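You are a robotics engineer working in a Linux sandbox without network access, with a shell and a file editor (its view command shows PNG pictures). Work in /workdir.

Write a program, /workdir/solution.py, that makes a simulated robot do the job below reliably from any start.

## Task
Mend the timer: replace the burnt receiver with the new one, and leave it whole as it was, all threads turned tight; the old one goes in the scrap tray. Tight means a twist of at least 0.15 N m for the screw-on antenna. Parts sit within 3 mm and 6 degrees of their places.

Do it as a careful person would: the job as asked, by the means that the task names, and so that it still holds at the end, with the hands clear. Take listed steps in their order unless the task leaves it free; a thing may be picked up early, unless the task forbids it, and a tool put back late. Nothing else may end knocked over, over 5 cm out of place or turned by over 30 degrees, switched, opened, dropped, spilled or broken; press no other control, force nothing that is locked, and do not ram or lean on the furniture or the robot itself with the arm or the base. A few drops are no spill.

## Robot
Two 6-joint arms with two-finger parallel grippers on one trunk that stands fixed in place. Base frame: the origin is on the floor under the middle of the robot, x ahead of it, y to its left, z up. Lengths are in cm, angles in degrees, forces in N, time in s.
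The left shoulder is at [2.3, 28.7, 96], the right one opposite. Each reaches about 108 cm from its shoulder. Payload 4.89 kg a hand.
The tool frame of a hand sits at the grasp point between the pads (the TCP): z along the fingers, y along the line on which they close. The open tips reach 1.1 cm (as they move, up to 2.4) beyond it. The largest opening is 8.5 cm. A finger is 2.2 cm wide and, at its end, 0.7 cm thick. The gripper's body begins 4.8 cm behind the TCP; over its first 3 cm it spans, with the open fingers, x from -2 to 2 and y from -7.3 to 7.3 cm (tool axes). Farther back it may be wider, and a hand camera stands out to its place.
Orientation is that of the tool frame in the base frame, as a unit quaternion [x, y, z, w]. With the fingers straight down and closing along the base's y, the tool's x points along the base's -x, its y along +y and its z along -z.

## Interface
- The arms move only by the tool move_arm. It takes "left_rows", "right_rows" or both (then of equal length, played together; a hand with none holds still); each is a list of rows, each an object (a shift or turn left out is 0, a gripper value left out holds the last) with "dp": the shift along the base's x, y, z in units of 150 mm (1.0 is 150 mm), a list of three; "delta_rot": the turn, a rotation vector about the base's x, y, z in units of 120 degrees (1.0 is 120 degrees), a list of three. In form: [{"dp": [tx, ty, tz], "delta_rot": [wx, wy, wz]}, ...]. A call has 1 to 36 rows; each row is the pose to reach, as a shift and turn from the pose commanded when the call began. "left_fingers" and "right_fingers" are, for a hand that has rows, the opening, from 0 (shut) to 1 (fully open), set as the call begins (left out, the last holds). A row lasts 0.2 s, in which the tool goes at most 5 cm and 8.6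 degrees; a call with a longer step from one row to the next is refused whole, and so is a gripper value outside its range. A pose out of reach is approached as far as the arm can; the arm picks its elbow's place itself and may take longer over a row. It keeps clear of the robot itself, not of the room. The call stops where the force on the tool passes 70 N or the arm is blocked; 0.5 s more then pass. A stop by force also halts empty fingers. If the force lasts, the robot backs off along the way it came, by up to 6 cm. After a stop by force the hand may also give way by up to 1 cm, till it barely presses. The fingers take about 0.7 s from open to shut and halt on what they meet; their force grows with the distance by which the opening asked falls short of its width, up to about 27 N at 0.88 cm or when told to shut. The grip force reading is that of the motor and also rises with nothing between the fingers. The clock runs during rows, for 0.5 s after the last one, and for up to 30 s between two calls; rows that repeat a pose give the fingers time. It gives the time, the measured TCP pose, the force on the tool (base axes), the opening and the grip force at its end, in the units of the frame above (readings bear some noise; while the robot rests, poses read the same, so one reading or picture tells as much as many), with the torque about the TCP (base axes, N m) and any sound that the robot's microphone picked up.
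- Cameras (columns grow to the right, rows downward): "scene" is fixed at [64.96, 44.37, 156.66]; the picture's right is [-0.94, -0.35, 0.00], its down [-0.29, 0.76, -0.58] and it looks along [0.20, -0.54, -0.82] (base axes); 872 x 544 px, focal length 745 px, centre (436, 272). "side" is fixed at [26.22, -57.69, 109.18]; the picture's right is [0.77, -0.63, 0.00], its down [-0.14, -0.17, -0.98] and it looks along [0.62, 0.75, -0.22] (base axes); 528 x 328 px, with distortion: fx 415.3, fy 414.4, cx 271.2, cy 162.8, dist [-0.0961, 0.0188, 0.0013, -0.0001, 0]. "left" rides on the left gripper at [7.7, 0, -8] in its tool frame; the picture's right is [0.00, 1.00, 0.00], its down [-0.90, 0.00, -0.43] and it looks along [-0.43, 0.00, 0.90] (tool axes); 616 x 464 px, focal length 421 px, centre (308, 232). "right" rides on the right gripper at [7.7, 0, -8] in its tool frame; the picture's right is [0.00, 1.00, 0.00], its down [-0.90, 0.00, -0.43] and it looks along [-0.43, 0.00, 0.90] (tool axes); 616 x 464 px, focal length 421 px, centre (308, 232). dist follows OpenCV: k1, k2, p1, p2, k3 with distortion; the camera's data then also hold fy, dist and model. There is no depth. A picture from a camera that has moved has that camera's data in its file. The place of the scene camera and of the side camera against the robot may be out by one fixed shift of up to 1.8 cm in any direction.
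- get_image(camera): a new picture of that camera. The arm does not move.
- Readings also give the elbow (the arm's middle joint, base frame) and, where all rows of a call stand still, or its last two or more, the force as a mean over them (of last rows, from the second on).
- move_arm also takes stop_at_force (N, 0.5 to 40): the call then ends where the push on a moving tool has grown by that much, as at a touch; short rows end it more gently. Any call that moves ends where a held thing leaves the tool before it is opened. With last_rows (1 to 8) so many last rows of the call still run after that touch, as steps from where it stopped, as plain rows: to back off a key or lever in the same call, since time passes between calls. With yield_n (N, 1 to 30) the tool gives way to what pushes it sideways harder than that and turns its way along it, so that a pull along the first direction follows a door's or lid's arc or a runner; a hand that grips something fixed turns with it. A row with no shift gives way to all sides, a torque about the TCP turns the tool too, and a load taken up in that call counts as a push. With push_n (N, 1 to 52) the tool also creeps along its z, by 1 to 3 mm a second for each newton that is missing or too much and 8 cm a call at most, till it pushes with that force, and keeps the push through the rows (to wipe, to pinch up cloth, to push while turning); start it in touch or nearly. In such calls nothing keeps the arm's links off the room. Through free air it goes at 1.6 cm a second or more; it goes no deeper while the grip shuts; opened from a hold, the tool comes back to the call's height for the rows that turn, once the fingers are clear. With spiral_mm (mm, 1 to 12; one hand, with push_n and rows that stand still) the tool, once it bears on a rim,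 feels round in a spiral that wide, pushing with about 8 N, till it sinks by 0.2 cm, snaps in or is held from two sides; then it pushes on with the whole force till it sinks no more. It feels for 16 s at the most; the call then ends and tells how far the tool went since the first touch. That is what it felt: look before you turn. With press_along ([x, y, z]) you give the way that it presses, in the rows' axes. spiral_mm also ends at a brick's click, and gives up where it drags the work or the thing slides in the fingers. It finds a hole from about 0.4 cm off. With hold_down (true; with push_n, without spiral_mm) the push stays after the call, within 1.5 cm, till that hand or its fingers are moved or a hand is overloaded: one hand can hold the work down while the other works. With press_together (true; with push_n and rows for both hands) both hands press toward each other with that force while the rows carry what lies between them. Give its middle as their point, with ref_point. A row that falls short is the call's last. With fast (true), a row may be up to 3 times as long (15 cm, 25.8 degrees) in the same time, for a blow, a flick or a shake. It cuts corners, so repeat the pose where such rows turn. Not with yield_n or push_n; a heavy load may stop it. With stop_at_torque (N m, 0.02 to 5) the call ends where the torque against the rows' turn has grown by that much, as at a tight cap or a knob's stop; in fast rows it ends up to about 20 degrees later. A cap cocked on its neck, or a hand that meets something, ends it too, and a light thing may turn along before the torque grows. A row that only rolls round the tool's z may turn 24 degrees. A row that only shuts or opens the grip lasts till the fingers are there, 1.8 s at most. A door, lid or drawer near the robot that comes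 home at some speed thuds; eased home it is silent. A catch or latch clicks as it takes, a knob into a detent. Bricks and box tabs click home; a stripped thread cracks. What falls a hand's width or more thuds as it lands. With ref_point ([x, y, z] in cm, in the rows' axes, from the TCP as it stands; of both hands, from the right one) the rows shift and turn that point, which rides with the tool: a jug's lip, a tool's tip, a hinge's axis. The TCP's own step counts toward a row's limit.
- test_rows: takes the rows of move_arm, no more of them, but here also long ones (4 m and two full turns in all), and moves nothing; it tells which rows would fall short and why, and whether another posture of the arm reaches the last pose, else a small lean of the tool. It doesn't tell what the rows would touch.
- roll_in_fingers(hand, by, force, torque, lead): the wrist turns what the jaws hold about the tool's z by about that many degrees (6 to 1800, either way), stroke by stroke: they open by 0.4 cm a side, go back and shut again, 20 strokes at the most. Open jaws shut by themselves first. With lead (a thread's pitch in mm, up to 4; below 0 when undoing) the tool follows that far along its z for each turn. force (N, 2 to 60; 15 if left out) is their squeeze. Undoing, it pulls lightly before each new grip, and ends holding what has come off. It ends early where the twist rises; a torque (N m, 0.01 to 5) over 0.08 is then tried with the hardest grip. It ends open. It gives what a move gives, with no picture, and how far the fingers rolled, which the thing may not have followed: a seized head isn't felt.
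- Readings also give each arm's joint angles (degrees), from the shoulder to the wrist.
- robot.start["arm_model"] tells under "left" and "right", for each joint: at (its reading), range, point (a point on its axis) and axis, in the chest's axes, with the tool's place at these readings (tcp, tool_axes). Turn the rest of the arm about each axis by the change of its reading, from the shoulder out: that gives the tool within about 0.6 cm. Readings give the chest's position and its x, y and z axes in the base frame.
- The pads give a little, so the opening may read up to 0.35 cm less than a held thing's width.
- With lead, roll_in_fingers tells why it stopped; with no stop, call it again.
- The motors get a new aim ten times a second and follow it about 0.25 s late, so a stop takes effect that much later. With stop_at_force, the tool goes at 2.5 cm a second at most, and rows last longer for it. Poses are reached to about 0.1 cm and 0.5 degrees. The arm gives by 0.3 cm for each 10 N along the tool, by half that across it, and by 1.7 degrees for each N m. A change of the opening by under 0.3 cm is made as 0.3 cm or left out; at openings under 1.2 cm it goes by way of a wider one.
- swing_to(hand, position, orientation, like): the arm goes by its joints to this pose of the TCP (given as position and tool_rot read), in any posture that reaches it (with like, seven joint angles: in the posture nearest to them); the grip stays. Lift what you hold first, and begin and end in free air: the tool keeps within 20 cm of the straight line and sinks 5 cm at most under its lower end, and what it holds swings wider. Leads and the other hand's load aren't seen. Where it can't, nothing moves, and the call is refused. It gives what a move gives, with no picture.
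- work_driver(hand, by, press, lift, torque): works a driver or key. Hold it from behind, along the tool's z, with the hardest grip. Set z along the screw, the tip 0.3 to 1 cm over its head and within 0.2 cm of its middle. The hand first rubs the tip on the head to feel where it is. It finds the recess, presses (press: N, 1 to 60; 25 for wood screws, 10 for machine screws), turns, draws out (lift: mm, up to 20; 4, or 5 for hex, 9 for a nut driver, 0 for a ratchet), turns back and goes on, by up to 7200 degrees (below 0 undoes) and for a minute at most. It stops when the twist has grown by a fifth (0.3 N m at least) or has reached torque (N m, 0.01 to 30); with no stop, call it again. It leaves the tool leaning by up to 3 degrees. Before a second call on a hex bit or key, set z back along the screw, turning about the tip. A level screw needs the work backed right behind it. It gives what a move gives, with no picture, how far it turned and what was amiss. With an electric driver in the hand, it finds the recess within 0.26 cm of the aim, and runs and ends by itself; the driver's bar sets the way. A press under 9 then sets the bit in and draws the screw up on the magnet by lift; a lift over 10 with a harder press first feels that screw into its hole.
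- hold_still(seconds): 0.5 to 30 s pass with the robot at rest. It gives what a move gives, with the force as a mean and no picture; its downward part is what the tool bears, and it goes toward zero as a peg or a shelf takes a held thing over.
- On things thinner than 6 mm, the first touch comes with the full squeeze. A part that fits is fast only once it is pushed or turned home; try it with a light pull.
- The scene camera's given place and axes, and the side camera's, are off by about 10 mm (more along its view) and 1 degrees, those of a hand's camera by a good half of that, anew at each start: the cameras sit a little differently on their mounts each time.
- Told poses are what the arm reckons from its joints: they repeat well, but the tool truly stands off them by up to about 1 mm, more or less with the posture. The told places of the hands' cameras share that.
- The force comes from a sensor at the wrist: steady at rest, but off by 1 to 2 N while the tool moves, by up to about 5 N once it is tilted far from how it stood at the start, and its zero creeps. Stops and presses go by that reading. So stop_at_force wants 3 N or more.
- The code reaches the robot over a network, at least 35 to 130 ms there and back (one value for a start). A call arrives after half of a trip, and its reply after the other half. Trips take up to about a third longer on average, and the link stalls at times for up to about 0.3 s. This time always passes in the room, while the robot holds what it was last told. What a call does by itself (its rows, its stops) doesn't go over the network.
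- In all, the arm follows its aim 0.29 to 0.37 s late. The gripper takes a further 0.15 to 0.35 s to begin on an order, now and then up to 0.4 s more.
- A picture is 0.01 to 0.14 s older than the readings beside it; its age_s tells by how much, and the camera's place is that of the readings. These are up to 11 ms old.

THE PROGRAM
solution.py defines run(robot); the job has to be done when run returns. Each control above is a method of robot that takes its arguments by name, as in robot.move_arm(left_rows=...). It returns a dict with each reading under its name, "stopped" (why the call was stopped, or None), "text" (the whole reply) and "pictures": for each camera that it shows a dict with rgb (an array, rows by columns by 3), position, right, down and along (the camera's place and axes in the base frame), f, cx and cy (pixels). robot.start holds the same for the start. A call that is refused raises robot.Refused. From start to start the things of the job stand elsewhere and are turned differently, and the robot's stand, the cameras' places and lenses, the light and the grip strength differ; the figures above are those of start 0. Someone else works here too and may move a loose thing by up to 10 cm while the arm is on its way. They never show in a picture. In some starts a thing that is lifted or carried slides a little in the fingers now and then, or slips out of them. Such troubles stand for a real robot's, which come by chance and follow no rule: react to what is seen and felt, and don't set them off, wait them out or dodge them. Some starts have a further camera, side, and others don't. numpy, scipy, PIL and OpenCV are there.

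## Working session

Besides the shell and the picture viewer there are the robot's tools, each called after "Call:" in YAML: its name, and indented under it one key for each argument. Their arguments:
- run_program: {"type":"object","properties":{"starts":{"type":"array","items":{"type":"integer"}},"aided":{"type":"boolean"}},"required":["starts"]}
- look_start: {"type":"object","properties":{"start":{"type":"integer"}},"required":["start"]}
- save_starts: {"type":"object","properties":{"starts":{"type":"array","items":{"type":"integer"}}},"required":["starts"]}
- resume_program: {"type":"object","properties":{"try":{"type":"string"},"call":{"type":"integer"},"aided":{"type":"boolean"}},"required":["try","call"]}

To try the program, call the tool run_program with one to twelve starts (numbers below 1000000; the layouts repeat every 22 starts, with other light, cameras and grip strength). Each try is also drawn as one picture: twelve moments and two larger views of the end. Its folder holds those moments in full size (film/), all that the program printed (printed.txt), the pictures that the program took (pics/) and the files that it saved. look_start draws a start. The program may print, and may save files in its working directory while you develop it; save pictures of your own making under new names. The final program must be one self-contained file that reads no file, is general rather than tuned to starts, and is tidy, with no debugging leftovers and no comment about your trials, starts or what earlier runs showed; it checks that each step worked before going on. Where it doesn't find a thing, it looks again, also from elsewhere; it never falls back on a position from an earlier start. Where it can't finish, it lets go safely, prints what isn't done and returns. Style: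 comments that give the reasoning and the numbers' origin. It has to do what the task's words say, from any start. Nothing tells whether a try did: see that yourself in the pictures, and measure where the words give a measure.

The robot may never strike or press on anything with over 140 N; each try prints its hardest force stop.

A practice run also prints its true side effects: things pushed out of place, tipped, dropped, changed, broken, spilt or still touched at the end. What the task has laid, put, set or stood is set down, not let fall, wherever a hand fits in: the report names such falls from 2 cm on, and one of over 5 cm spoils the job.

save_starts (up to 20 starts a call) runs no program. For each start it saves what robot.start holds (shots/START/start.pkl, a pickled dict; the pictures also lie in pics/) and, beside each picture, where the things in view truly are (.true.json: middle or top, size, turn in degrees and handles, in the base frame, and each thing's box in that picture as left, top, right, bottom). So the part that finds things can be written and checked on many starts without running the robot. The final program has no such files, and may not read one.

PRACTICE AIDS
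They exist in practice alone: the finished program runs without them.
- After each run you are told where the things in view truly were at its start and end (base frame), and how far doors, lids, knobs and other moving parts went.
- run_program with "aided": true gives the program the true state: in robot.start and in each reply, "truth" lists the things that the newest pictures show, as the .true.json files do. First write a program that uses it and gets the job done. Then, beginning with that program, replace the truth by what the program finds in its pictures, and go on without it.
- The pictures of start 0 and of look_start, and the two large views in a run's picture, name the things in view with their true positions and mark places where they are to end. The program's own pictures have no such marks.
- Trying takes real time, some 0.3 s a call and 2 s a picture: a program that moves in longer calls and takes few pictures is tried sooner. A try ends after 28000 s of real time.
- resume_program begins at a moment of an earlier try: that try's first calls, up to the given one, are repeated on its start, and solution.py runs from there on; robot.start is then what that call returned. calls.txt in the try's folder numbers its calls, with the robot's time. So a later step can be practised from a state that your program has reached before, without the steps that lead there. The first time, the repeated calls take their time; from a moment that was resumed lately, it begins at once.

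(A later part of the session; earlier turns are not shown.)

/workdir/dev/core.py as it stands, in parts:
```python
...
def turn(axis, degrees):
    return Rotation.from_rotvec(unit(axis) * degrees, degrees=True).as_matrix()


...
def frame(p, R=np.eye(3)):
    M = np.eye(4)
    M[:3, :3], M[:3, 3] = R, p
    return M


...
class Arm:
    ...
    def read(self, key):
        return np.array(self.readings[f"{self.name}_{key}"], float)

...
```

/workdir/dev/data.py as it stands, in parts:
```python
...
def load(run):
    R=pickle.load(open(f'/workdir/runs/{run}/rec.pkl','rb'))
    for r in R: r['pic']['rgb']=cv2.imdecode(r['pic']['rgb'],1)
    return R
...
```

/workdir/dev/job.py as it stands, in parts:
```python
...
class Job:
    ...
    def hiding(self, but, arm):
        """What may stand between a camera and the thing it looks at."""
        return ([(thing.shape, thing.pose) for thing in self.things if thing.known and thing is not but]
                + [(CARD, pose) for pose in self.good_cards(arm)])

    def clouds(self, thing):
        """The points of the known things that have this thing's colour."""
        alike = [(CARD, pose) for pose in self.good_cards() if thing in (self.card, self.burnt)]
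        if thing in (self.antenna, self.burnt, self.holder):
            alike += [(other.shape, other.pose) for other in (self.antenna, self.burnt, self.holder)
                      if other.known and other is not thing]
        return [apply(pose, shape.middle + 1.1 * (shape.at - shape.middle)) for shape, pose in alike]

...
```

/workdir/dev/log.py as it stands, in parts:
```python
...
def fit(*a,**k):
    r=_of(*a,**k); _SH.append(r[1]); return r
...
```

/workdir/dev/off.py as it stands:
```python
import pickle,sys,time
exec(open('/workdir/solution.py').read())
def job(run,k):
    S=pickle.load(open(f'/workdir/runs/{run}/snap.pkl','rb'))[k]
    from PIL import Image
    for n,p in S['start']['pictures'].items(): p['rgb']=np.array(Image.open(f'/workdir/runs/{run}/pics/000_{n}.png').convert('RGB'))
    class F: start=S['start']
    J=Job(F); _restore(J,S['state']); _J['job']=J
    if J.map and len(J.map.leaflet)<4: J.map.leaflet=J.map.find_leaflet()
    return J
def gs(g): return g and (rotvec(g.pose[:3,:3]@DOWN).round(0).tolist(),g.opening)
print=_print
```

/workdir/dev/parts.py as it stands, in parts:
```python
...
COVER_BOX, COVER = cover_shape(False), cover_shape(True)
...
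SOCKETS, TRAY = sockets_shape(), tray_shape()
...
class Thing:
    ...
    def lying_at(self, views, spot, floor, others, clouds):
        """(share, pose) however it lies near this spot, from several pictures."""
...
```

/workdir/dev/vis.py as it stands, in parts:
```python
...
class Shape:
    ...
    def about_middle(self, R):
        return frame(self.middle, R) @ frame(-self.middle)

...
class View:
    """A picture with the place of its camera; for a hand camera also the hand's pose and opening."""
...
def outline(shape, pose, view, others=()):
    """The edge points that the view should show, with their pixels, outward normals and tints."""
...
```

```bash
cd /workdir/dev && grep -n "STEP" ../runs/045_start126/log.txt; awk '/STEP new_in/{c++} c>=2' ../runs/045_start126/log.txt | awk '/STEP cover_on/{exit} {print}' | cut -c1-260 | tail -45
```

```text
1:STEP find_timer [] snap 0 call 0
26:STEP antenna_off [] snap 1 call 22
90:STEP cover_off [] snap 2 call 80
105:STEP cover_off [] snap 3 call 89
106:STEP find ['cover'] snap 3 call 89
137:STEP spot_burnt [] snap 4 call 111
143:STEP burnt_out [] snap 5 call 115
144:STEP find ['scrap tray'] snap 5 call 115
176:STEP new_in [] snap 6 call 136
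200:STEP new_in [] snap 7 call 148
201:STEP find ['new receiver'] snap 7 call 148
236:STEP cover_off [] snap 8 call 175
293:STEP cover_on [] snap 9 call 213
307:STEP cover_on [] snap 10 call 220
308:STEP find ['cover'] snap 10 call 220
344:STEP antenna_on [] snap 11 call 247
416:STEP leave [] snap 11 call 310
   pic 51
   measure_hold hold [-0.02  0.    1.56] cover at [65.51 -7.04 82.1 ] yaw 0.1 tilt 0.3 ERR [ 0.01 -0.04  0.1 ] dyaw 0.1 truetilt 0 share 0.96 0.2s
    l #185 t384.2 n14 {'top_at_force': 3.5} p[65.51 -6.99 78.24] e[-0.05  0.02  1.27] F[0.2 0.6 2. ] Mz0.0 w5.61 stopped in row 14 (left hand): the force on the tool changed by as much as was asked; the commanded pose now l 
    l #186 t385.6 n1 {'left_fingers': 0.94} p[65.5  -6.99 78.24] e[-0.01  0.    0.  ] F[-0.1  0.4  0.5] Mz0.01 w8.05  
    l #187 t387.5 n6  p[65.44 -6.97 84.93] e[-0.03  0.02 -0.01] F[-1.1  0.6  0.2] Mz0.0 w8.05  
   pic 52
   track cover at [65.51 -7.03 76.67] yaw 0.1 tilt 0.0 ERR [ 0.01 -0.13  0.07] dyaw 0.1 truetilt 0 share 1.00 0.0s
   put done share 1.00 0.3s
    l #189 t394.1 n27 {'left_fingers': 0.47} p[67.43  9.22 84.98] e[-0.02  0.03  0.02] F[-0.7 -0.9 -0.9] Mz0.07 w4.03  
    l #190 t396.7 n9 {'left_fingers': 0.47} p[68.01 13.97 85.03] e[-0.03 -0.01  0.07] F[-0.6 -1.1 -0.4] Mz0.1 w4.03  
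   pic 53
   track new receiver at [72.76  8.09 75.05] yaw 34.3 tilt 104.2 ERR [-0.04 -0.01 -0.05] dyaw -30.7 truetilt 104 share 0.60 0.0s
    l #192 t398.3 n4  p[67.92 14.06 79.15] e[-0.01 -0.01 -0.01] F[-1.  -0.2 -0.4] Mz0.09 w4.03  
   pic 54
   track new receiver at [72.74  8.09 75.04] yaw 33.8 tilt 104.2 ERR [-0.06 -0.01 -0.06] dyaw -31.2 truetilt 104 share 0.80 0.1s
    l #194 t401.5 n8 {'top_at_force': 5} p[70.85 10.54 76.5 ] e[ 0.   -0.01  0.02] F[-0.3 -0.4 -0.6] Mz0.03 w4.03  
   pic 55
   track new receiver at [72.77  8.14 75.03] yaw 33.5 tilt 104.2 ERR [-0.03  0.04 -0.07] dyaw -31.5 truetilt 104 share 0.57 0.0s
    l #196 t403.0 n1 {'left_fingers': 0.0} p[70.85 10.55 76.5 ] e[ 0.   -0.    0.02] F[-0.5 -0.3 -0.4] Mz0.03 w3.0  
   take left hold [0.28 0.   3.4 ] grip [ 35. -35.  85.] 4.0 share 0.00 0.0s
    l #197 t404.5 n4 {'top_at_force': 30} p[70.82 10.54 78.06] e[-0.03 -0.01 -0.02] F[-0.7 -0.2 -2.1] Mz0.03 w3.0  
    l #198 t412.3 n35  p[76.66  9.64 87.58] e[-0.06  0.02  0.06] F[-0.7  0.1 -1.4] Mz0.04 w3.0  
    l #199 t414.0 n5  p[77.45  9.49 87.74] e[-0.03 -0.01 -0.01] F[-0.8  0.1 -1.1] Mz0.05 w3.0  
   pic 56
   measure_hold hold [0.27 0.   3.39] new receiver at [77.44  7.28 85.15] yaw 179.9 tilt 0.2 ERR [0.04 0.08 0.05] dyaw -0.1 truetilt 5 share 0.56 0.1s
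   measure_board [77.54  9.96 74.03] -0.26 share 0.73 0.0s
    l #201 t416.9 n6 {'top_at_force': 5} p[77.54  9.55 83.36] e[-0.02 -0.02  0.02] F[-1.2 -0.3 -0.1] Mz0.12 w3.0  
   pic 57
   measure_hold hold [0.33 0.   3.46] new receiver at [77.53  7.35 80.67] yaw 179.4 tilt 0.3 ERR [ 0.03  0.15 -0.03] dyaw -0.6 truetilt 4 share 0.70 0.1s
   measure_board [77.54  9.96 74.03] -0.26 share 0.00 0.0s
    l #203 t418.5 n3 {'top_at_force': 5} p[77.51  9.64 81.9 ] e[-0.05  0.05 -0.  ] F[-0.7 -0.1  0.5] Mz0.06 w3.0  
   pic 58
   measure_hold hold [0.5 0.  3.6] new receiver at [77.5   7.44 79.01] yaw -180.0 tilt 0.2 ERR [ 0.    0.14 -0.19] dyaw 0.0 truetilt 5 share 0.63 0.1s
   measure_board [77.51  9.92 74.03] -0.24 share 1.00 0.0s
    l #205 t419.8 n2 {'top_at_force': 5} p[77.59  9.46 81.94] e[ 0.04 -0.01 -0.04] F[-1.   0.2  0.2] Mz0.09 w3.0  
    l #206 t430.5 n3 {'push_n': 26, 'spiral_mm': 3, 'press_along': ''} p[77.74  9.53 80.11] e[ 0.19  0.06 -1.87] F[-1.5  1.7  9.8] Mz0.18 w3.0 stopped in row 3 (left hand): it sank and bears again, or is held from two sides; the commanded pose is now th 
    l #207 t431.8 n1 {'left_fingers': 0.47} p[77.74  9.53 80.11] e[0. 0. 0.] F[-1.5  0.  -0.2] Mz0.16 w3.99  
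    l #208 t433.6 n5  p[77.8  13.78 83.19] e[ 0.02 -0.06 -0.01] F[-1.4 -0.2 -1.5] Mz0.15 w3.99  
    l #209 t434.7 n2  p[77.79 13.78 86.58] e[ 0.01 -0.06 -0.07] F[-0.3  0.6 -1.1] Mz0.0 w3.99  
    l #210 t440.8 n26 {'left_fingers': 1.0} p[79.42 10.29 86.67] e[ 0.03 -0.05 -0.07] F[0.  1.6 0.5] Mz0.04 w8.51  
   pic 59
    l #212 t442.6 n5 {'left_fingers': 1.0} p[76.18  9.64 86.84] e[ 0.02 -0.03 -0.  ] F[0.9 0.2 0.4] Mz-0.02 w8.51  
   pic 60
   measure_board [77.55  9.93 74.05] -0.21 share 0.91 0.0s
   new_in RESULT new receiver at [77.54  7.24 78.12] yaw 179.9 tilt 0.6 ERR [-0.16  0.24  0.22] dyaw -0.1 truetilt 9 share 1.00 45.2s
```

```bash
cd /workdir/runs; for d in $(ls -d 03[4-9]_* 04*_*); do [ -f $d/log.txt ] || continue; n=$(grep -c "push_n': 26" $d/log.txt); s=$(grep "push_n': 26" $d/log.txt | grep -c -i snap); r=$(grep "new_in RESULT" $d/log.txt | tail -1 | sed 's/.*ERR/ERR/'); echo "$d presses $n snaps $s $r"; done | awk '$3!=$5 || $3!=1' | head -60
```

```text
042_start111 presses 2 snaps 1 ERR [ 0.06 -0.03  0.03] dyaw -0.6 truetilt 0 share 0.89 1.0s
042_start118 presses 0 snaps 0 
044_start116 presses 0 snaps 0 
045_start126 presses 1 snaps 0 ERR [-0.16  0.24  0.22] dyaw -0.1 truetilt 9 share 1.00 45.2s
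045_start128 presses 0 snaps 0 
```

```bash
cd /workdir/dev && awk '/snap 8 call 166/{c++} c>=1' ../runs/045_start125/log.txt | grep -v "^    [lr] #" | grep -v "^   pic" | cut -c1-220 | head -70; cat vis.py | sed -n 1,363p
```

```text
STEP cover_on [] snap 8 call 166
STEP find ['cover'] snap 8 call 166
   inspect cover spot [72.78 -3.46 75.45] -> share 0.99 at [73.05 -2.74 76.8 ] z [ 1.   -0.05  0.01] share 0.99 11.4s
   find cover at [73.05 -2.74 76.8 ] yaw 34.4 tilt 89.6 ERR [ 0.05 -0.04  0.  ] dyaw 37.4 truetilt 90 share 0.99 11.5s
   rests 30 of 56 share 0.00 0.2s
   track cover at [73.04 -2.62 76.87] yaw 34.4 tilt 89.6 ERR [0.04 0.08 0.07] dyaw 37.4 truetilt 90 share 1.00 0.0s
   track cover at [73.   -2.62 76.89] yaw 34.4 tilt 89.6 ERR [-0.    0.08  0.09] dyaw 37.4 truetilt 90 share 1.00 0.0s
   track cover at [73.02 -2.53 76.83] yaw 34.4 tilt 89.6 ERR [0.02 0.17 0.03] dyaw 37.4 truetilt 90 share 1.00 0.0s
   take left hold [ 2.3  -0.    7.59] grip [-87. -26.  26.] 6.800000000000001 share 0.00 0.0s
   measure_hold hold [2.19 0.03 7.48] cover at [78.59  1.98 87.47] yaw -90.2 tilt 90.1 ERR [0.19 0.38 0.27] dyaw 13.8 truetilt 91 share 0.49 0.1s
   track cover at [78.35  1.27 82.04] yaw -91.9 tilt 90.0 ERR [0.05 0.07 0.14] dyaw -15.9 truetilt 90 share 1.00 0.0s
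   put done share 1.00 0.2s
   track cover at [78.32  1.26 81.96] yaw -91.8 tilt 90.0 ERR [0.02 0.06 0.06] dyaw -15.8 truetilt 90 share 0.96 0.0s
   track cover at [78.33  1.23 81.99] yaw -92.0 tilt 90.0 ERR [0.03 0.03 0.09] dyaw -16.0 truetilt 90 share 0.99 0.0s
   track cover at [78.28  1.24 82.02] yaw -92.1 tilt 90.0 ERR [-0.02  0.04  0.12] dyaw -16.1 truetilt 90 share 0.93 0.0s
   take left hold [-0.75 -0.    1.25] grip [-24.  24.  88.] 8.0 share 0.00 0.0s
   measure_hold hold [-0.75 -0.    1.25] cover at [87.55 15.03 88.26] yaw -0.6 tilt 0.3 ERR [0.05 0.13 0.06] dyaw 0.4 truetilt 179 share 0.30 0.2s
   measure_hold hold [-0.75 -0.    1.25] cover at [87.62 15.07 82.71] yaw -0.6 tilt 0.2 ERR [0.02 0.17 0.11] dyaw 0.4 truetilt 179 share 0.30 0.1s
  !! cover_on Astray the cover did not go down share 1.00
PRINT Again, since the cover did not go down.
   measure_hold hold [-0.75 -0.    1.25] cover at [78.54  1.95 87.37] yaw -90.1 tilt 89.9 ERR [-0.06  0.05  0.17] dyaw 37.9 truetilt 90 share 0.27 0.1s
   track cover at [78.55  2.   82.04] yaw -90.0 tilt 90.0 ERR [-0.05  0.    0.14] dyaw 0.0 truetilt 90 share 0.98 0.0s
   put done share 0.98 0.2s
STEP cover_on [] snap 9 call 211
   track cover at [78.59  2.01 81.95] yaw -90.0 tilt 90.0 ERR [-0.01  0.01  0.05] dyaw -0.0 truetilt 90 share 0.98 0.0s
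   track cover at [78.61  1.97 81.99] yaw -90.0 tilt 90.0 ERR [ 0.01 -0.03  0.09] dyaw -0.0 truetilt 90 share 0.98 0.0s
   track cover at [78.59  2.   82.05] yaw -90.2 tilt 90.0 ERR [-0.01  0.    0.15] dyaw -0.2 truetilt 90 share 0.97 0.0s
   take left hold [-0.77 -0.    1.31] grip [-24.  24.  88.] 8.0 share 0.00 0.0s
   measure_hold hold [-0.77 -0.    1.31] cover at [87.54 14.97 88.26] yaw -0.6 tilt 0.4 ERR [0.04 0.27 0.36] dyaw 0.4 truetilt 178 share 0.30 0.1s
   measure_hold hold [-0.77 -0.    1.31] cover at [87.54 15.05 84.29] yaw -0.7 tilt 0.3 ERR [0.04 0.25 0.29] dyaw 0.3 truetilt 179 share 0.29 0.1s
  !! cover_on Astray the cover did not go down share 0.98
PRINT Again, since the cover did not go down.
   measure_hold hold [-0.77 -0.    1.31] cover at [78.59  2.   87.34] yaw -89.7 tilt 89.7 ERR [-0.31 -0.    0.24] dyaw -11.7 truetilt 92 share 0.18 0.1s
   track cover at [78.6   1.99 82.04] yaw -90.0 tilt 90.0 ERR [-0.   -0.01  0.14] dyaw 0.0 truetilt 90 share 0.98 0.0s
   put done share 0.98 0.2s
STEP cover_on [] snap 10 call 232
   track cover at [78.64  2.   81.97] yaw -90.0 tilt 90.0 ERR [0.04 0.   0.07] dyaw -0.0 truetilt 90 share 0.98 0.0s
   track cover at [78.63  1.97 82.02] yaw -90.1 tilt 90.0 ERR [ 0.03 -0.03  0.12] dyaw -0.1 truetilt 90 share 0.97 0.0s
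   track cover at [78.62  1.98 82.02] yaw -90.1 tilt 90.0 ERR [ 0.02 -0.02  0.12] dyaw -0.1 truetilt 90 share 0.97 0.0s
   take left hold [-0.73  0.    1.28] grip [-24.  24.  88.] 8.0 share 0.00 0.0s
   measure_hold hold [-0.73  0.    1.28] cover at [87.52 15.01 88.28] yaw -0.8 tilt 0.2 ERR [0.02 0.21 0.08] dyaw 0.2 truetilt 180 share 0.30 0.1s
   measure_hold hold [-0.73  0.    1.28] cover at [87.55 15.03 82.69] yaw -0.5 tilt 0.0 ERR [0.05 0.13 0.09] dyaw 0.5 truetilt 180 share 0.30 0.2s
  !! cover_on Astray the cover did not go down share 0.98
PRINT Again, since the cover did not go down.
   measure_hold hold [-0.73  0.    1.28] cover at [78.65  1.99 87.38] yaw -89.9 tilt 89.8 ERR [-0.05 -0.01  0.18] dyaw 10.1 truetilt 90 share 0.28 0.1s
   track cover at [78.61  2.02 82.04] yaw -89.6 tilt 90.0 ERR [-0.09  0.02  0.14] dyaw 0.4 truetilt 90 share 0.92 0.0s
   put done share 0.92 0.2s
STEP cover_on [] snap 11 call 253
   track cover at [78.66  2.02 81.97] yaw -89.8 tilt 90.0 ERR [-0.04  0.02  0.07] dyaw 0.2 truetilt 90 share 0.98 0.0s
   track cover at [78.68  1.99 82.  ] yaw -90.0 tilt 90.0 ERR [-0.02 -0.01  0.1 ] dyaw 0.0 truetilt 90 share 0.97 0.0s
   track cover at [78.63  2.   82.01] yaw -89.9 tilt 90.0 ERR [-0.07  0.    0.11] dyaw 0.1 truetilt 90 share 0.95 0.0s
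   take left hold [-0.74 -0.    1.26] grip [-24.  24.  88.] 8.0 share 0.00 0.0s
   measure_hold hold [-0.74 -0.    1.26] cover at [87.51 15.03 88.25] yaw -0.8 tilt 0.3 ERR [0.11 2.43 0.25] dyaw 0.2 truetilt 161 share 0.02 0.2s
   measure_hold hold [-0.74 -0.    1.26] cover at [87.59 15.1  85.16] yaw -0.6 tilt 0.3 ERR [0.09 2.4  0.16] dyaw 0.4 truetilt 161 share 0.02 0.1s
  !! cover_on Astray the cover did not go down share 0.98
PRINT Again, since the cover did not go down.
   measure_hold hold [-0.74 -0.    1.26] cover at [78.58  1.97 87.37] yaw -89.8 tilt 89.9 ERR [-0.22  0.07  2.87] dyaw 0.2 truetilt 110 share 0.03 0.1s
   measure_hold hold [-0.74 -0.    1.26] cover at [78.59  1.99 85.57] yaw -89.8 tilt 90.1 ERR [-0.21 -0.01  3.27] dyaw 0.2 truetilt 112 share 0.02 0.1s
   measure_hold hold [-0.74 -0.    1.26] cover at [87.61 -3.   87.31] yaw -90.2 tilt 89.6 ERR [-0.19  0.    3.31] dyaw 0.8 truetilt 112 share 0.03 0.1s
   measure_hold hold [-0.74 -0.    1.26] cover at [87.61 -3.   85.55] yaw -90.4 tilt 89.7 ERR [-0.19  0.    3.25] dyaw 0.6 truetilt 112 share 0.03 0.1s
   measure_hold hold [-0.74 -0.    1.26] cover at [78.54 -3.04 82.06] yaw -0.1 tilt 0.4 ERR [0.04 3.26 0.26] dyaw -0.1 truetilt 158 share 0.03 0.1s
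   measure_hold hold [-0.74 -0.    1.26] cover at [78.57 -3.03 79.56] yaw -0.1 tilt 0.3 ERR [0.07 3.27 0.26] dyaw -0.1 truetilt 158 share 0.03 0.1s
  !! put Failed there is no free place for the cover share 0.03
PRINT Stopped, since there is no free place for the cover. Not done: putting the cover back, screwing the antenna tight.
STEP leave [] snap 11 call 283
   measure_hold hold [-0.74 -0.    1.26] cover at [78.6   2.08 87.35] yaw -89.9 tilt 89.6 ERR [-0.5   0.08  3.25] dyaw 0.1 truetilt 109 share 0.03 0.1s
   measure_hold hold [-0.74 -0.    1.26] cover at [78.6   2.08 85.58] yaw -89.9 tilt 89.7 ERR [-0.5   0.08  3.28] dyaw 0.1 truetilt 109 share 0.03 0.1s
   measure_hold hold [-0.74 -0.    1.26] cover at [87.56 -3.05 87.37] yaw -90.0 tilt 90.0 ERR [-0.54  0.05  3.27] dyaw -0.0 truetilt 109 share 0.03 0.1s
   measure_hold hold [-0.74 -0.    1.26] cover at [87.56 -3.04 85.58] yaw -90.0 tilt 90.1 ERR [-0.54  0.06  3.28] dyaw -0.0 truetilt 109 share 0.03 0.1s
  !! put Astray the cover slipped out share 0.03


# ---------------------------------------------------------------- shapes
# Colour steps (inside minus outside) that mark an edge; ANY takes a step of any colour.
ORANGE, RED, GREEN, BRASS = unit([1, 0, -1]), unit([1, -1, 0]), unit([-1, 2, -1]), unit([1, 1, -2])
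DARK, ANY = unit([-1, -1, -1]), np.zeros(3)


class Shape:
    """A thing as points along its edges, in its own frame, and the boxes that may hide them.

    Each point has its edge's direction, the normals of the two faces that meet there, the way into the thing and
    the tint. crease is 1 if the edge shows between two visible faces too, 0 if only as outline, -1 for a flat mark.
    """

    def __init__(self):
        self.rows, self.solids = [], []

    def edge(self, a, b, n1, n2, inward, tint, crease, gap):
        a, b = np.array(a, float), np.array(b, float)
        n = max(1, int(round(np.linalg.norm(b - a) / gap)))
        for s in (np.arange(n) + 0.5) / n:
            self.rows.append(np.r_[a + (b - a) * s, unit(b - a), n1, n2, inward, tint, crease])

    def box(self, low, high, tint, gap=0.4, crease=True, trim=0.1, skip=()):
        """The twelve edges of a box, less their rounded ends; skip lists faces as (axis, sign)."""
        ends, eye = {-1: np.array(low, float), 1: np.array(high, float)}, np.eye(3)
        self.solids.append((ends[-1], ends[1]))
        for k in range(3):
            i, j = (k + 1) % 3, (k + 2) % 3
            for si in (-1, 1):
                for sj in (-1, 1):
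                    if (i, si) in skip or (j, sj) in skip or high[k] - low[k] < 3 * trim:
                        continue
                    at = eye[i] * ends[si][i] + eye[j] * ends[sj][j]
                    self.edge(at + eye[k] * (low[k] + trim), at + eye[k] * (high[k] - trim), eye[i] * si,
                              eye[j] * sj, -eye[i] * si - eye[j] * sj, tint, crease, gap)
        return self

    def patch(self, points, normal, tint, gap):
        """A flat mark on a face."""
        points = np.array(points, float)
        for a, b in zip(points, np.roll(points, -1, 0)):
            inward = np.cross(normal, b - a)
            inward *= np.sign(inward @ (points.mean(0) - a))
            self.edge(a, b, normal, -np.array(normal), unit(inward), tint, -1, gap)
        return self

    def lathe(self, profile, tint, sides=36):
        """A round body from (radius, height) pairs, bottom to top; only its outline counts."""
        out = lambda k: np.array([np.cos(2 * np.pi * k / sides), np.sin(2 * np.pi * k / sides), 0.0])
        slopes = [(0, -1)] + [unit([z1 - z0, r0 - r1]) for (r0, z0), (r1, z1) in zip(profile, profile[1:])] + [(0, 1)]
        face = lambda i, k: out(k + 0.5) * slopes[i][0] + UP * slopes[i][1]
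        for k in range(sides):
            for i, (r, z) in enumerate(profile):
                self.edge(out(k) * r + UP * z, out(k + 1) * r + UP * z, face(i, k), face(i + 1, k),
                          -face(i, k) - face(i + 1, k), tint, False, 9)
                if i:
                    self.edge(out(k) * profile[i - 1][0] + UP * profile[i - 1][1], out(k) * r + UP * z,
                              face(i, k - 1), face(i, k), -out(k), tint, False, 0.25)
        # Boxes inscribed in its lowest part stand in for it where it hides something.
        (r, low), (_, high) = profile[:2]
        self.solids += [(-out(k) * r + UP * low, out(k) * r + UP * high) for k in np.arange(1, 6) * sides / 24]
        return self

    def done(self):
        rows = np.array(self.rows)
        self.at, self.along, self.n1, self.n2, self.inward, self.tint = (rows[:, k:k + 3] for k in range(0, 18, 3))
        self.crease = rows[:, 18]
        self.low, self.high = self.at.min(0), self.at.max(0)
        self.middle = (self.low + self.high) / 2
        return self

    def about_middle(self, R):
        return frame(self.middle, R) @ frame(-self.middle)

    def resting(self, R):
        """The pose in which it lies on the plane z = 0 when turned by R, its middle over the origin."""
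        return frame(-np.r_[(R @ self.middle)[:2], (self.at @ R[2]).min()], R)


def behind(eye, points, boxes, margin=0.04):
    """Which points are hidden from the eye by one of the boxes."""
    ray = points - eye
    ray = np.where(np.abs(ray) < 1e-9, 1e-9, ray)
    hidden = np.zeros(len(points), bool)
    for low, high in boxes:
        a, b = (low + margin - eye) / ray, (high - margin - eye) / ray
        near, far = np.minimum(a, b).max(1), np.maximum(a, b).min(1)
        hidden |= (near < far) & (near < 1) & (far > 0)
    return hidden


def sunk(points, others):
    """Which points lie more than 0.25 cm deep in one of the other (shape, pose)."""
    inside = np.zeros(len(points), bool)
    for shape, pose in others:
        local = apply(np.linalg.inv(pose), points)
        for low, high in shape.solids:
            inside |= (np.abs(local - (low + high) / 2) < np.abs(high - low) / 2 - 0.25).all(1)
    return inside


# ---------------------------------------------------------------- pictures
def camera_frame(picture):
    axes = np.c_[picture["right"], picture["down"], picture["along"]]
    return frame(picture["position"], Rotation.from_matrix(axes).as_matrix())


def white_balance(rgb):
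    """Gains that undo a camera's colour cast. Most of the room is a grey with an eighth more blue than red."""
    colours = np.log(cv2.blur(rgb, (5, 5)).reshape(-1, 3) + 1.0)
    return np.float32([0.945, 0.99, 1.065] / np.exp(np.median(colours - colours.mean(1, keepdims=True), 0)))


class View:
    """A picture with the place of its camera; for a hand camera also the hand's pose and opening."""

    def __init__(self, picture, arm=None):
        rgb, self.f = picture["rgb"], picture["f"]
        self.centre = np.array([picture["cx"], picture["cy"]]) - 0.5      # told from the first pixel's corner
        if "dist" in picture:
            lens = lambda fy: np.array([[self.f, 0, self.centre[0]], [0, fy, self.centre[1]], [0, 0, 1]])
            rgb = cv2.undistort(rgb, lens(picture["fy"]), np.array(picture["dist"], float), None, lens(self.f))
        self.rgb = rgb * (arm.gains if arm else white_balance(rgb))
        self.smooth = cv2.GaussianBlur(self.rgb, (0, 0), 0.7)
        self.size = rgb.shape[1::-1]
        self.arm, self.told = arm, camera_frame(picture)
        if arm:
            self.hand, self.width = arm.pose, arm.width

    @property
    def camera(self):
        return self.hand @ self.arm.mount if self.arm else self.told

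    def pixels(self, points):
        """Where points in the camera's frame lie in the picture."""
        return points[..., :2] / np.maximum(points[..., 2:], 0.5) * self.f + self.centre

    def project(self, points):
        return self.pixels(apply(np.linalg.inv(self.camera), points))

    def pixel_area(self, point):
        """How many cm2 a pixel covers as far off as this point."""
        return (np.linalg.norm(point - self.camera[:3, 3]) / self.f) ** 2

    def hit(self, pixel, height):
        """The points at this height that the pixels show."""
        pixel = np.asarray(pixel, float)
        camera = self.camera
        ray = np.concatenate([(pixel - self.centre) / self.f, np.ones_like(pixel[..., :1])], -1) @ camera[:3, :3].T
        return camera[:3, 3] + ray * (height - camera[2, 3]) / np.minimum(ray[..., 2:], -0.02)

    def covered(self, clouds):
        """The pixels inside the outlines of these clouds of points."""
        mask = np.zeros(self.size[::-1], np.uint8)
        for points in clouds:
            cv2.fillConvexPoly(mask, cv2.convexHull(self.project(points).astype(np.int32)), 1)
        return mask > 0

    def open_sight(self, clouds=()):
        """The pixels that neither the fingers nor the clouds cover."""
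        boxes = finger_boxes(self.width) if self.arm else ()
        fingers = [apply(self.hand, corners(low - 0.25, high + 0.25)) for low, high in boxes]
        return ~self.covered(fingers + list(clouds))

    def clear(self, points, pad=0.1):
        """Which points (base frame) are in the picture and not behind the fingers."""
        uv = self.project(points)
        ok = np.all((uv > 3) & (uv < np.array(self.size) - 4), 1)
        if self.arm:
            inverse = np.linalg.inv(self.hand)
            ok &= ~behind(apply(inverse, self.camera[:3, 3]), apply(inverse, points), finger_boxes(self.width), -pad)
        return ok


def tip_depth(opening):
    """How far the fingertips reach beyond the TCP: 2.4 cm when nearly shut, 1.1 cm when wide open."""
    return 2.4 - 1.3 * (max(opening - 1.2, 0) / 7.3) ** 2


def finger_boxes(opening):
    """Pad (2.2 by 0.7 cm, as told), finger and knuckle (as the cameras show them) of both sides, in the tool frame."""
    y, z = opening / 2, tip_depth(opening)
    right = [((-1.1, y, z - 3.75), (1.1, y + 0.7, z)), ((-0.75, y, z - 6), (0.75, y + 1.4, z - 0.9)),
             ((-1.9, y, z - 7), (1.9, y + 3.2, z - 4.2))]
    right = [(np.array(a), np.array(b)) for a, b in right]
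    return right + [(np.array([a[0], -b[1], a[2]]), np.array([b[0], -a[1], b[2]])) for a, b in right]


def outline(shape, pose, view, others=()):
    """The edge points that the view should show, with their pixels, outward normals and tints."""
    eye = apply(np.linalg.inv(pose), view.camera[:3, 3])
    to_eye = eye - shape.at
    to_eye /= np.linalg.norm(to_eye, axis=1, keepdims=True)
    f1, f2 = (to_eye * shape.n1).sum(1), (to_eye * shape.n2).sum(1)
    rim = np.where(shape.crease < 0, f1 > 0.2, (f1 > 0) != (f2 > 0))
    keep = np.flatnonzero(rim | ((shape.crease > 0) & (np.minimum(f1, f2) > 0.15)))
    points = apply(pose, shape.at[keep])
    ok = ~behind(eye, shape.at[keep], shape.solids) & view.clear(points)
    for other, other_pose in others:
        inverse = np.linalg.inv(other_pose)
        ok &= ~behind(apply(inverse, view.camera[:3, 3]), apply(inverse, points), other.solids, -0.1)
    keep, points = keep[ok], points[ok]
    uv = view.project(points)
    along = view.project(points + 0.02 * shape.along[keep] @ pose[:3, :3].T) - uv
    inward = view.project(points + 0.02 * shape.inward[keep] @ pose[:3, :3].T) - uv
    normal = along[:, ::-1] * [1, -1] / (np.linalg.norm(along, axis=1, keepdims=True) + 1e-9)
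    normal *= np.where((normal * inward).sum(1) > 0, -1, 1)[:, None]
    return keep, uv, normal, shape.tint[keep] * rim[keep, None]


def sample(image, uv):
    """The image's values between its pixels, for an array of points of any shape."""
    uv = np.asarray(uv, np.float32)
    flat = uv.reshape(-1, 2)
    rows = -(-len(flat) // 1000)                      # remap takes no side longer than 32767
    grid = np.resize(flat, (max(rows, 1), 1000, 2))
    out = cv2.remap(image, grid, None, cv2.INTER_LINEAR, borderMode=cv2.BORDER_REPLICATE)
    return out.reshape(-1, *image.shape[2:])[:len(flat)].reshape(uv.shape[:-1] + image.shape[2:])


def nearest_edges(view, uv, normal, tint, reach):
    """Along each normal: how far off the best colour step lies (px), and how strong it is."""
    offsets = np.arange(-reach - 1, reach + 1.01, 0.5)
    line = uv[:, None] + normal[:, None] * offsets[:, None]
    side = (normal[:, ::-1] * [1, -1])[:, None]
    colours = sum(sample(view.smooth, line + side * k) for k in (-1, 0, 1)) / 3
    step = colours[:, :-2] - colours[:, 2:]
    strength = np.where(tint.any(1)[:, None], (step * tint[:, None]).sum(2), np.linalg.norm(step, axis=2))
    offsets = offsets[1:-1]
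    peak = (strength[:, 1:-1] >= strength[:, :-2]) & (strength[:, 1:-1] > strength[:, 2:])
    # The root keeps a strong edge nearby from outbidding a fair one in the right place.
    score = np.sqrt(np.maximum(strength[:, 1:-1], 0)) * peak * np.exp(-0.7 * (offsets[1:-1] / reach) ** 2)
    k, n = score.argmax(1) + 1, np.arange(len(uv))
    a, b, c = strength[n, k - 1], strength[n, k], strength[n, k + 1]
    shift = np.clip(0.25 * (a - c) / np.minimum(a - 2 * b + c, -1e-6), -0.3, 0.3)
    return offsets[k] + shift, np.where(score.max(1) > 0, b, 0)


def fit(shape, views, pose, spread, reaches=(8, 5, 3, 2, 2), others=(), axes=None):
    """Pull a shape's edges onto the pictures' edges, which are sought within `reaches` px in turn.

    spread tells how far the given pose may be off (cm, degrees; along and about the thing's own axes
    or the given ones), 0 for what is fixed. Returns the pose and the share of its edges found.
    """
    free = np.flatnonzero(spread)
    spread = np.array(spread, float)[free]
    pivot = frame(apply(pose, shape.middle), pose[:3, :3] if axes is None else axes)
    inside = np.linalg.inv(pivot) @ pose
    moved = lambda x: pivot @ step_of(np.eye(6)[:, free] @ x) @ inside
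    x, share = np.zeros(len(free)), 0.0

    def across(x, found):
        return np.concatenate([(view.project(apply(moved(x), shape.at[keep])) * normal).sum(1)
                               for view, keep, normal in found])

    for reach in reaches:
        found, goal, weight = [], [], []
        for view in views:
            keep, uv, normal, tint = outline(shape, moved(x), view, others)
            if len(keep):
                offset, strength = nearest_edges(view, uv, normal, tint, reach)
                found.append((view, keep, normal))
                goal.append((uv * normal).sum(1) + offset)
                weight.append(np.clip((strength - 2) / 8, 0, 1))   # steps under 2 grey levels are grain
        if sum(map(len, goal)) < 12:
            return moved(x), 0.0
        goal, weight = np.concatenate(goal), np.concatenate(weight)
        now = across(x, found)
        J = np.array([(across(x + d, found) - now) / 0.01 for d in np.eye(len(x)) * 0.01]).T
        dx = np.zeros(len(x))
        for scale in (reach, reach / 2, reach / 3, reach / 4, reach / 4):
            # Neighbouring edge points err together, so each counts as good to about 2 px only.
            w = weight / (1 + ((goal - now - J @ dx) / scale) ** 2) ** 2 / 4
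            dx = np.linalg.solve(J.T * w @ J + np.diag(spread ** -2), J.T * w @ (goal - now) - x / spread ** 2)
        x = x + dx
        # An edge counts as found if a clear step lies within the pictures' blur of it, about 1.2 px.
        share = np.mean(np.minimum(weight * 2, 1) * (np.abs(goal - across(x, found)) < 1.2))
    return moved(x), share


def slide(shape, view, pose, reach, blur, axes=None):
    """Shift a pose by up to `reach` cm, across the view or along two given axes, to where its edges
    show best when seen `blur` px coarsely. Returns a score of at most 1 and the pose."""
    keep, uv, normal, tint = outline(shape, pose, view)
    if len(keep) < 12:
        return -1.0, pose
    uv, normal, tint = (a[::1 + len(keep) // 120] for a in (uv, normal, tint))
    axes = view.camera[:3, :2].T if axes is None else axes
    middle = apply(pose, shape.middle)
    per_cm = view.project(middle + axes) - view.project(middle)
    n = int(np.ceil(reach * np.linalg.norm(per_cm, axis=1).max() / blur * 1.4))
    grid = np.linspace(-reach, reach, 2 * n + 1)
    moves = np.stack(np.meshgrid(grid, grid), -1).reshape(-1, 2)
    at, out = uv[:, None] + moves @ per_cm, normal[:, None] * blur
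    step = sample(view.smooth, at - out) - sample(view.smooth, at + out)
    strength = np.where(tint.any(1)[:, None], (step * tint[:, None]).sum(2), np.linalg.norm(step, axis=2) - 5)
    # Steps count up to 30 grey levels, so that one glaring edge can't outweigh the rest of the outline.
    score = cv2.GaussianBlur(np.clip(strength / 30, -0.3, 1).mean(0).reshape(len(grid), -1), (0, 0), 0.8)
    return score.max(), frame(moves[score.argmax()] @ axes) @ pose


class Edges:
    """A picture's edges, sorted by direction and tint and smeared by `blur` px, to try many poses quickly."""

    def __init__(self, view, blur, valid):
        self.view, self.blur, self.maps = view, blur, {}
        # The colour steps over 2 px along both axes, and for ANY those of the colour that steps most.
        smooth = cv2.GaussianBlur(view.rgb, (0, 0), 0.9)
        steps = np.stack([cv2.Sobel(smooth, -1, *way, scale=-0.25) for way in ((1, 0), (0, 1))], 2)
        self.steps = steps * valid[..., None, None]
        colour = (self.steps ** 2).sum(2).argmax(2)
        self.strongest = 1.5 * np.take_along_axis(self.steps, colour[..., None, None], 3)[..., 0]

    def map(self, tint, sector):
        """At half size, with 45 px of margin: the edges whose outward normals lie in this sixteenth of a turn."""
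        if (tint, sector) not in self.maps:
            step = np.tensordot(self.steps, np.float32(tint), 1) if any(tint) else self.strongest
            out, aside = cv2.split(cv2.transform(step, turn(UP, -22.5 * sector)[:2, :2]))
            strength = np.clip(((out if any(tint) else np.abs(out) - 2) - 1.5 * np.abs(aside)) / 12, 0, 1)
            wide = cv2.dilate(cv2.GaussianBlur(strength, (0, 0), 0.8), np.ones((self.blur, self.blur)))
            self.maps[tint, sector] = np.pad(cv2.GaussianBlur(wide, (0, 0), self.blur / 2)[::2, ::2], 45)
        return self.maps[tint, sector]

    def scores(self, shape, pose, shifts, others):
        """How well the shape's edges show, at most 1, when they are moved in the picture by each of the shifts."""
        _, uv, normal, tint = (a[::1 + len(a) // 50] for a in outline(shape, pose, self.view, others))
        sectors = np.round(np.degrees(np.arctan2(normal[:, 1], normal[:, 0])) / 22.5).astype(int) % 16
        total = np.zeros((91, 91), np.float32)
        for (x, y), colour, sector in zip(np.round(uv / 2).astype(int).tolist(), tint.tolist(), sectors.tolist()):
            total += self.map(tuple(colour), sector)[y:y + 91, x:x + 91]
        return sample(total, shifts / 2 + 45) / max(len(uv), 12)


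def likeliest(scored):
    """The (score, pose) pair with the highest score."""
    return max(scored, key=lambda pair: pair[0])


def best_of(scored, count=1):
    """The best few poses of (score, pose) pairs."""
    return [pose for _, pose in sorted(scored, key=lambda pair: -pair[0])[:count]]


def blobs(mask):
    """Middle pixel and pixel count of each patch in the mask, the largest first."""
    mask = cv2.morphologyEx(mask.astype(np.uint8), cv2.MORPH_CLOSE, np.ones((5, 5)))
    _, _, stats, middles = cv2.connectedComponentsWithStats(mask)
    return sorted(zip(middles[1:], stats[1:, cv2.CC_STAT_AREA]), key=lambda blob: -blob[1])


def hued(view, low, high, saturation=0.4):
    """The pixels with a hue between two angles: red is at 0 degrees, orange at 25, yellow at 60, green at 120."""
    hue, sat, value = cv2.split(cv2.cvtColor(view.smooth / 255, cv2.COLOR_RGB2HSV))
    return (wrap(hue) > low) & (wrap(hue) < high) & (sat > saturation) & (value > 0.1)


def blackish(view):
    """Less than half as bright as most of the picture, but neither coloured, like the board, nor a thin line."""
    value = view.smooth.max(2)
    dark = (value < 0.5 * np.percentile(value, 65)) & (np.ptp(view.smooth, axis=2) < 0.3 * value + 3)
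    return ndimage.binary_opening(dark, np.ones((5, 5)))
```

```bash
cd /workdir/dev && grep -n -A14 "STEP find \['cover'\] snap 8" ../runs/045_start125/log.txt | cut -c1-150; cat /tmp/sheet.py; cat data.py | head -40
```

```text
231:STEP find ['cover'] snap 8 call 166
232-    l #167 t312.3 n14 {'left_fingers': 1.0} p[80.27  2.39 96.62] e[ 0.02  0.02 -0.03] F[ 0.3 -0.2 -1.4] Mz0.0 w8.52  
233-   pic 43
234-    l #169 t316.5 n15  p[ 35.98  41.98 101.61] e[-0.03 -0.02 -0.06] F[-0.5 -0.5 -0.1] Mz0.0 w8.52  
235-    r #170 t320.2 n14 {'ight_fingers': 1.0} p[68.38 -8.12 94.5 ] e[-0.02  0.07 -0.03] F[-0.4  0.5  0. ] Mz0.01 w8.52  
236-   pic 44
237-    r #172 t323.0 n9 {'ight_fingers': 1.0} p[76.   -3.27 95.37] e[ 0.04  0.06 -0.01] F[ 0.2 -0.8  1. ] Mz-0.02 w8.52  
238-   pic 45
239-    r #174 t325.8 n9 {'ight_fingers': 1.0} p[68.92  1.67 94.55] e[ 0.05 -0.01  0.02] F[0.3 0.  0.6] Mz-0.01 w8.52  
240-   pic 46
241-   inspect cover spot [72.78 -3.46 75.45] -> share 0.99 at [73.05 -2.74 76.8 ] z [ 1.   -0.05  0.01] share 0.99 11.4s
242-   find cover at [73.05 -2.74 76.8 ] yaw 34.4 tilt 89.6 ERR [ 0.05 -0.04  0.  ] dyaw 37.4 truetilt 90 share 0.99 11.5s
243-   rests 30 of 56 share 0.00 0.2s
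244-    r #176 t341.0 n14  p[ 35.98 -41.87 105.68] e[-0.01  0.13 -0.08] F[0.1 0.3 0. ] Mz0.03 w8.52  
245-    l #177 t346.6 n24 {'left_fingers': 0.8} p[73.68 10.44 84.89] e[ 0.03 -0.06  0.  ] F[-1.8  1.7  2.2] Mz0.25 w6.84  
import sys,glob,os
from PIL import Image, ImageDraw
run,lo,hi,out=sys.argv[1],int(sys.argv[2]),int(sys.argv[3]),sys.argv[4]
fs=[f for f in sorted(glob.glob(f'/workdir/runs/{run}/pics/*.png')) if lo<=int(os.path.basename(f)[:3])<=hi]
W,H=308,232
im=Image.new('RGB',(W*5,H*((len(fs)+4)//5)))
for i,f in enumerate(fs):
    a=Image.open(f).resize((W,H)); ImageDraw.Draw(a).text((4,4),os.path.basename(f),fill=(255,255,0))
    im.paste(a,(W*(i%5),H*(i//5)))
im.save(out); print(len(fs))
import pickle, cv2, numpy as np
def load(run):
    R=pickle.load(open(f'/workdir/runs/{run}/rec.pkl','rb'))
    for r in R: r['pic']['rgb']=cv2.imdecode(r['pic']['rgb'],1)
    return R
def sheet(ims,cols,scale=1.,out='/tmp/a.png',labels=None):
    ims=[cv2.resize(np.ascontiguousarray(i),None,fx=scale,fy=scale,interpolation=cv2.INTER_CUBIC if scale>1 else cv2.INTER_AREA) for i in ims]
    ims=[np.dstack([i]*3) if i.ndim==2 else i for i in ims]
    h=max(i.shape[0] for i in ims); w=max(i.shape[1] for i in ims)
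    W=np.zeros((h*((len(ims)+cols-1)//cols),w*cols,3),np.uint8)
    for k,i in enumerate(ims):
        i=i.copy()
        if labels: cv2.putText(i,str(labels[k]),(3,14),0,.5,(255,255,0),1)
        W[(k//cols)*h:(k//cols)*h+i.shape[0],(k%cols)*w:(k%cols)*w+i.shape[1]]=i
    cv2.imwrite(out,W[...,::-1])
if __name__=='__main__':
    import sys
    R=load(sys.argv[1]); ks=[int(k) for k in sys.argv[4:]]
    sheet([R[k]['pic']['rgb'] for k in ks],int(sys.argv[2]),float(sys.argv[3]),labels=[f"{k} {R[k]['tag']}" for k in ks])
```

```bash
cd /workdir/dev && python3 data.py 045_start125 2 0.8 43 44 45 46
```

```text
(no output)
```

View /tmp/a.png

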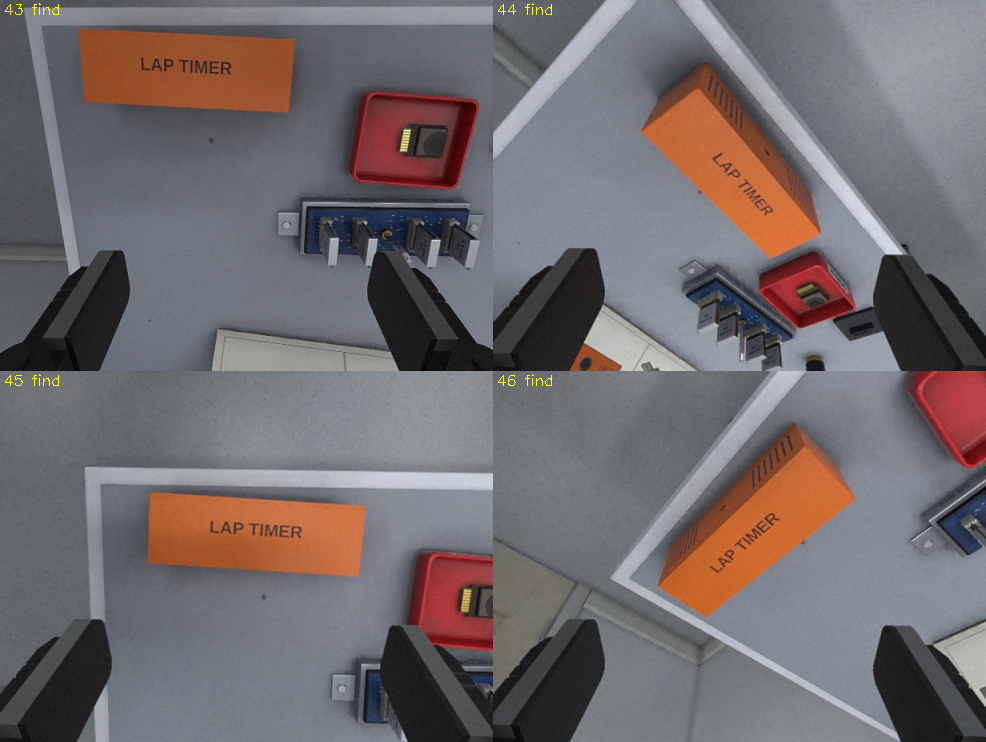

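```bash
cd /workdir/dev && cat > wu.py <<'EOF'
exec(open('off.py').read())
from data import load, sheet
def views_of(J,R,ks):
    out=[]
    for k in ks:
        r=R[k]; A=next(a for a in J.arms if a.name==r['hand'])
        v=View(r['pic'],A); v.hand=frame(r['p'],r['R']); v.width=r['w']; out.append(v)
    return out,A
J=job('045_start125',8); R=load('045_start125')
views,A=views_of(J,R,[44,45,46])
thing=J.cover; thing.known=False
others=J.hiding(thing,A)+[(SOCKETS,A.timer)]
share,pose=thing.lying_at(views,np.array([72.78,-3.46,75.45]),A.timer[2,3],others,J.clouds(thing))
print(share,pose)
for roll in (0,90,180,270):
    rolled=pose@COVER.about_middle(turn([0,1,0],roll))
    rolled,s0=fit(COVER_BOX,views,rolled,[.3,.3,.3,3,3,3],others=others)
    rolled,s=fit(COVER,views,rolled,[.1,.1,.1,1,1,1],(3,2,2),others)
    n=[len(outline(COVER,rolled,v,others)[0]) for v in views]; nb=[len(outline(COVER_BOX,rolled,v,others)[0]) for v in views]
    print(roll,rolled[:3,2],'box',round(s0,2),nb,'all',round(s,2),n,(s-.6)*sum(n))
EOF
python3 wu.py
```

```text
0.991304347826087 [[ 0.01 -0.05 -1.   75.66]
 [ 0.   -1.    0.05 -2.87]
 [-1.   -0.   -0.01 76.75]
 [ 0.    0.    0.    1.  ]]
0 [-1.    0.05 -0.01] box 0.99 [82, 66, 82] all 0.74 [222, 66, 222] 73.06469141949196
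90 [ 0.08 -0.   -1.  ] box 0.77 [82, 66, 82] all 0.43 [152, 136, 152] -72.60864317417143
180 [ 1.   -0.05  0.01] box 0.99 [82, 66, 82] all 0.81 [151, 66, 152] 76.56513789892198
270 [-0.08  0.    1.  ] box 0.77 [82, 66, 82] all 0.28 [222, 206, 222] -207.17887513681882
```

```bash
cd /workdir/runs; grep -l "inspect cover" 0[2-4]*/log.txt | while read f; do d=$(dirname $f); grep -h "find cover at" $f | sed "s/^/$d /" | awk '{print}' | cut -c1-150; done | awk '{t=0; for(i=1;i<=NF;i++) if($i=="truetilt") t=$(i+1); if (t>20) print}'
```

```text
042_start112    find cover at [69.2  -7.31 76.69] yaw 47.7 tilt 179.7 ERR [0.   0.09 0.09] dyaw -0.3 truetilt 180 share 0.98 10.9s
045_start125    find cover at [73.05 -2.74 76.8 ] yaw 34.4 tilt 89.6 ERR [ 0.05 -0.04  0.  ] dyaw 37.4 truetilt 90 share 0.99 11.5s
045_start129    find cover at [77.22  9.93 77.79] yaw -0.2 tilt 116.0 ERR [ 0.02 -0.07  0.09] dyaw -0.2 truetilt 116 share 0.99 10.1s
```

```bash
cd /workdir/dev && grep -v "^    [lr] #" ../runs/045_start128/log.txt | grep -v "^   pic" | cut -c1-200 | tail -22; ls ../runs/045_start128
```

```text
STEP find_timer [] snap 0 call 0
   survey left 5 timer [87.52  0.08 73.91] -0.03 mount [ 0.36 -0.41  0.39] share 1.00 1.0s
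   survey right 0 timer None mount [0. 0. 0.] share 0.78 0.1s
STEP antenna_off [] snap 1 call 14
   track antenna at [87.5   0.09 82.56] yaw -0.1 tilt 0.0 ERR [ 0.    0.09 -0.04] dyaw -0.1 truetilt 0 share 0.98 0.0s
   take left hold [0.01 0.   0.26] grip [0. 0. 0.] 4.6 share 0.00 0.0s
INJECT antenna from [-2.1 -2.8 13.8]
  !! put Astray INJ antenna share 0.00
PRINT Again, since INJ antenna.
STEP antenna_off [] snap 2 call 68
STEP find ['antenna'] snap 2 call 68
   inspect antenna spot [83.6   1.82 75.41] -> share 0.00 at [86.42  1.97 76.61] z [0.92 0.   0.39] share 0.73 6.6s
   inspect antenna spot [ 90.12 -19.51  75.41] -> share 0.83 at [ 90.22 -18.79  75.3 ] z [ 0.15 -0.99  0.  ] share 0.83 6.4s
   find antenna at [ 90.22 -18.78  75.3 ] yaw 21.1 tilt 89.9 ERR [ 0.02  0.12 -0.1 ] dyaw 13.1 truetilt 90 share 0.83 13.2s
   rests 30 of 48 share 0.00 1.5s
   rests 41 of 48 share 0.00 1.4s
   rests 44 of 48 share 0.00 1.5s
   rests 44 of 48 share 0.00 1.5s
   sweep False to [ 90.22 -18.79  75.3 ] share 0.00 0.0s
  !! antenna_off Failed no hand can bring the antenna to its place share 0.83
PRINT Stopped, since no hand can bring the antenna to its place. Not done: unscrewing the antenna, lifting off the cover, telling which receiver is burnt, scrapping the burnt receiver, plugging in the
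STEP leave [] snap 2 call 82
calls.txt
film
film.png
log.txt
pics
printed.txt
rec.pkl
snap.pkl
solution.py
```

```bash
cd /workdir/dev && sed -n 1,24p ../runs/045_start128/log.txt | cut -c1-170; python3 data.py 045_start128 3 0.6 0 1 2 3 4 5; cd ../runs; echo; grep -c "survey .* 0 timer" 0[34]*/log.txt | grep -v ":0"
```

```text
STEP find_timer [] snap 0 call 0
    r #1 t3.0 n8  p[ 35.94 -41.96 106.57] e[-0.05  0.04 -0.02] F[ 0.8  0.4 -0.4] Mz0.01 w8.51  
    l #2 t4.7 n5 {'left_fingers': 1.0} p[ 74.49  12.52 102.27] e[-0.04  0.03  0.03] F[-0.4 -0.6 -0.2] Mz-0.01 w8.51  
   pic 0
    l #4 t7.8 n11 {'left_fingers': 1.0} p[86.68  2.19 93.29] e[-0.02  0.08  0.01] F[-0.4  0.5 -0.1] Mz-0.01 w8.51  
   pic 1
    l #6 t11.8 n15 {'left_fingers': 1.0} p[81.87 -0.35 91.1 ] e[-0.01  0.06 -0.04] F[-0.6  1.7 -0.9] Mz-0.11 w8.51  
   pic 2
    l #8 t14.5 n8 {'left_fingers': 1.0} p[85.65 -0.95 95.34] e[-0.    0.06  0.  ] F[-0.4  0.  -0.5] Mz-0.02 w8.51  
   pic 3
    l #10 t17.2 n8 {'left_fingers': 1.0} p[86.23 -0.1  94.46] e[ 0.03  0.04 -0.03] F[-0.7 -0.4 -0.2] Mz0.0 w8.51  
   pic 4
   survey left 5 timer [87.52  0.08 73.91] -0.03 mount [ 0.36 -0.41  0.39] share 1.00 1.0s
    l #12 t21.8 n17  p[35.93 41.96 97.75] e[-0.08 -0.04 -0.02] F[ 0.2 -0.2  0.1] Mz0.0 w8.51  
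    r #13 t25.4 n14 {'ight_fingers': 1.0} p[ 76.22 -12.85 106.54] e[-0.    0.04 -0.05] F[ 0.7 -0.3 -0.2] Mz0.02 w8.51  
   pic 5
   survey right 0 timer None mount [0. 0. 0.] share 0.78 0.1s
STEP antenna_off [] snap 1 call 14
    r #15 t29.4 n13  p[ 35.91 -41.92 106.57] e[-0.08  0.08 -0.02] F[ 1.3  0.6 -0.5] Mz0.0 w8.51  
    l #16 t33.7 n18 {'left_fingers': 0.54} p[87.48  0.08 88.3 ] e[-0.04  0.   -0.01] F[-0.1  0.2  0. ] Mz0.0 w4.64  
   pic 6
   track antenna at [87.5   0.09 82.56] yaw -0.1 tilt 0.0 ERR [ 0.    0.09 -0.04] dyaw -0.1 truetilt 0 share 0.98 0.0s
    l #18 t36.8 n8 {'top_at_force': 5} p[87.54  0.08 83.28] e[-0.02  0.01  0.06] F[ 0.2 -0.4  0.2] Mz0.01 w4.64  
    l #19 t38.1 n1 {'left_fingers': 0.49} p[87.55  0.07 83.25] e[-0.01 -0.    0.03] F[-0.5 -0.2  0.1] Mz0.0 w4.22  

041_start117/log.txt:2
041_start28813/log.txt:2
045_start128/log.txt:1
```

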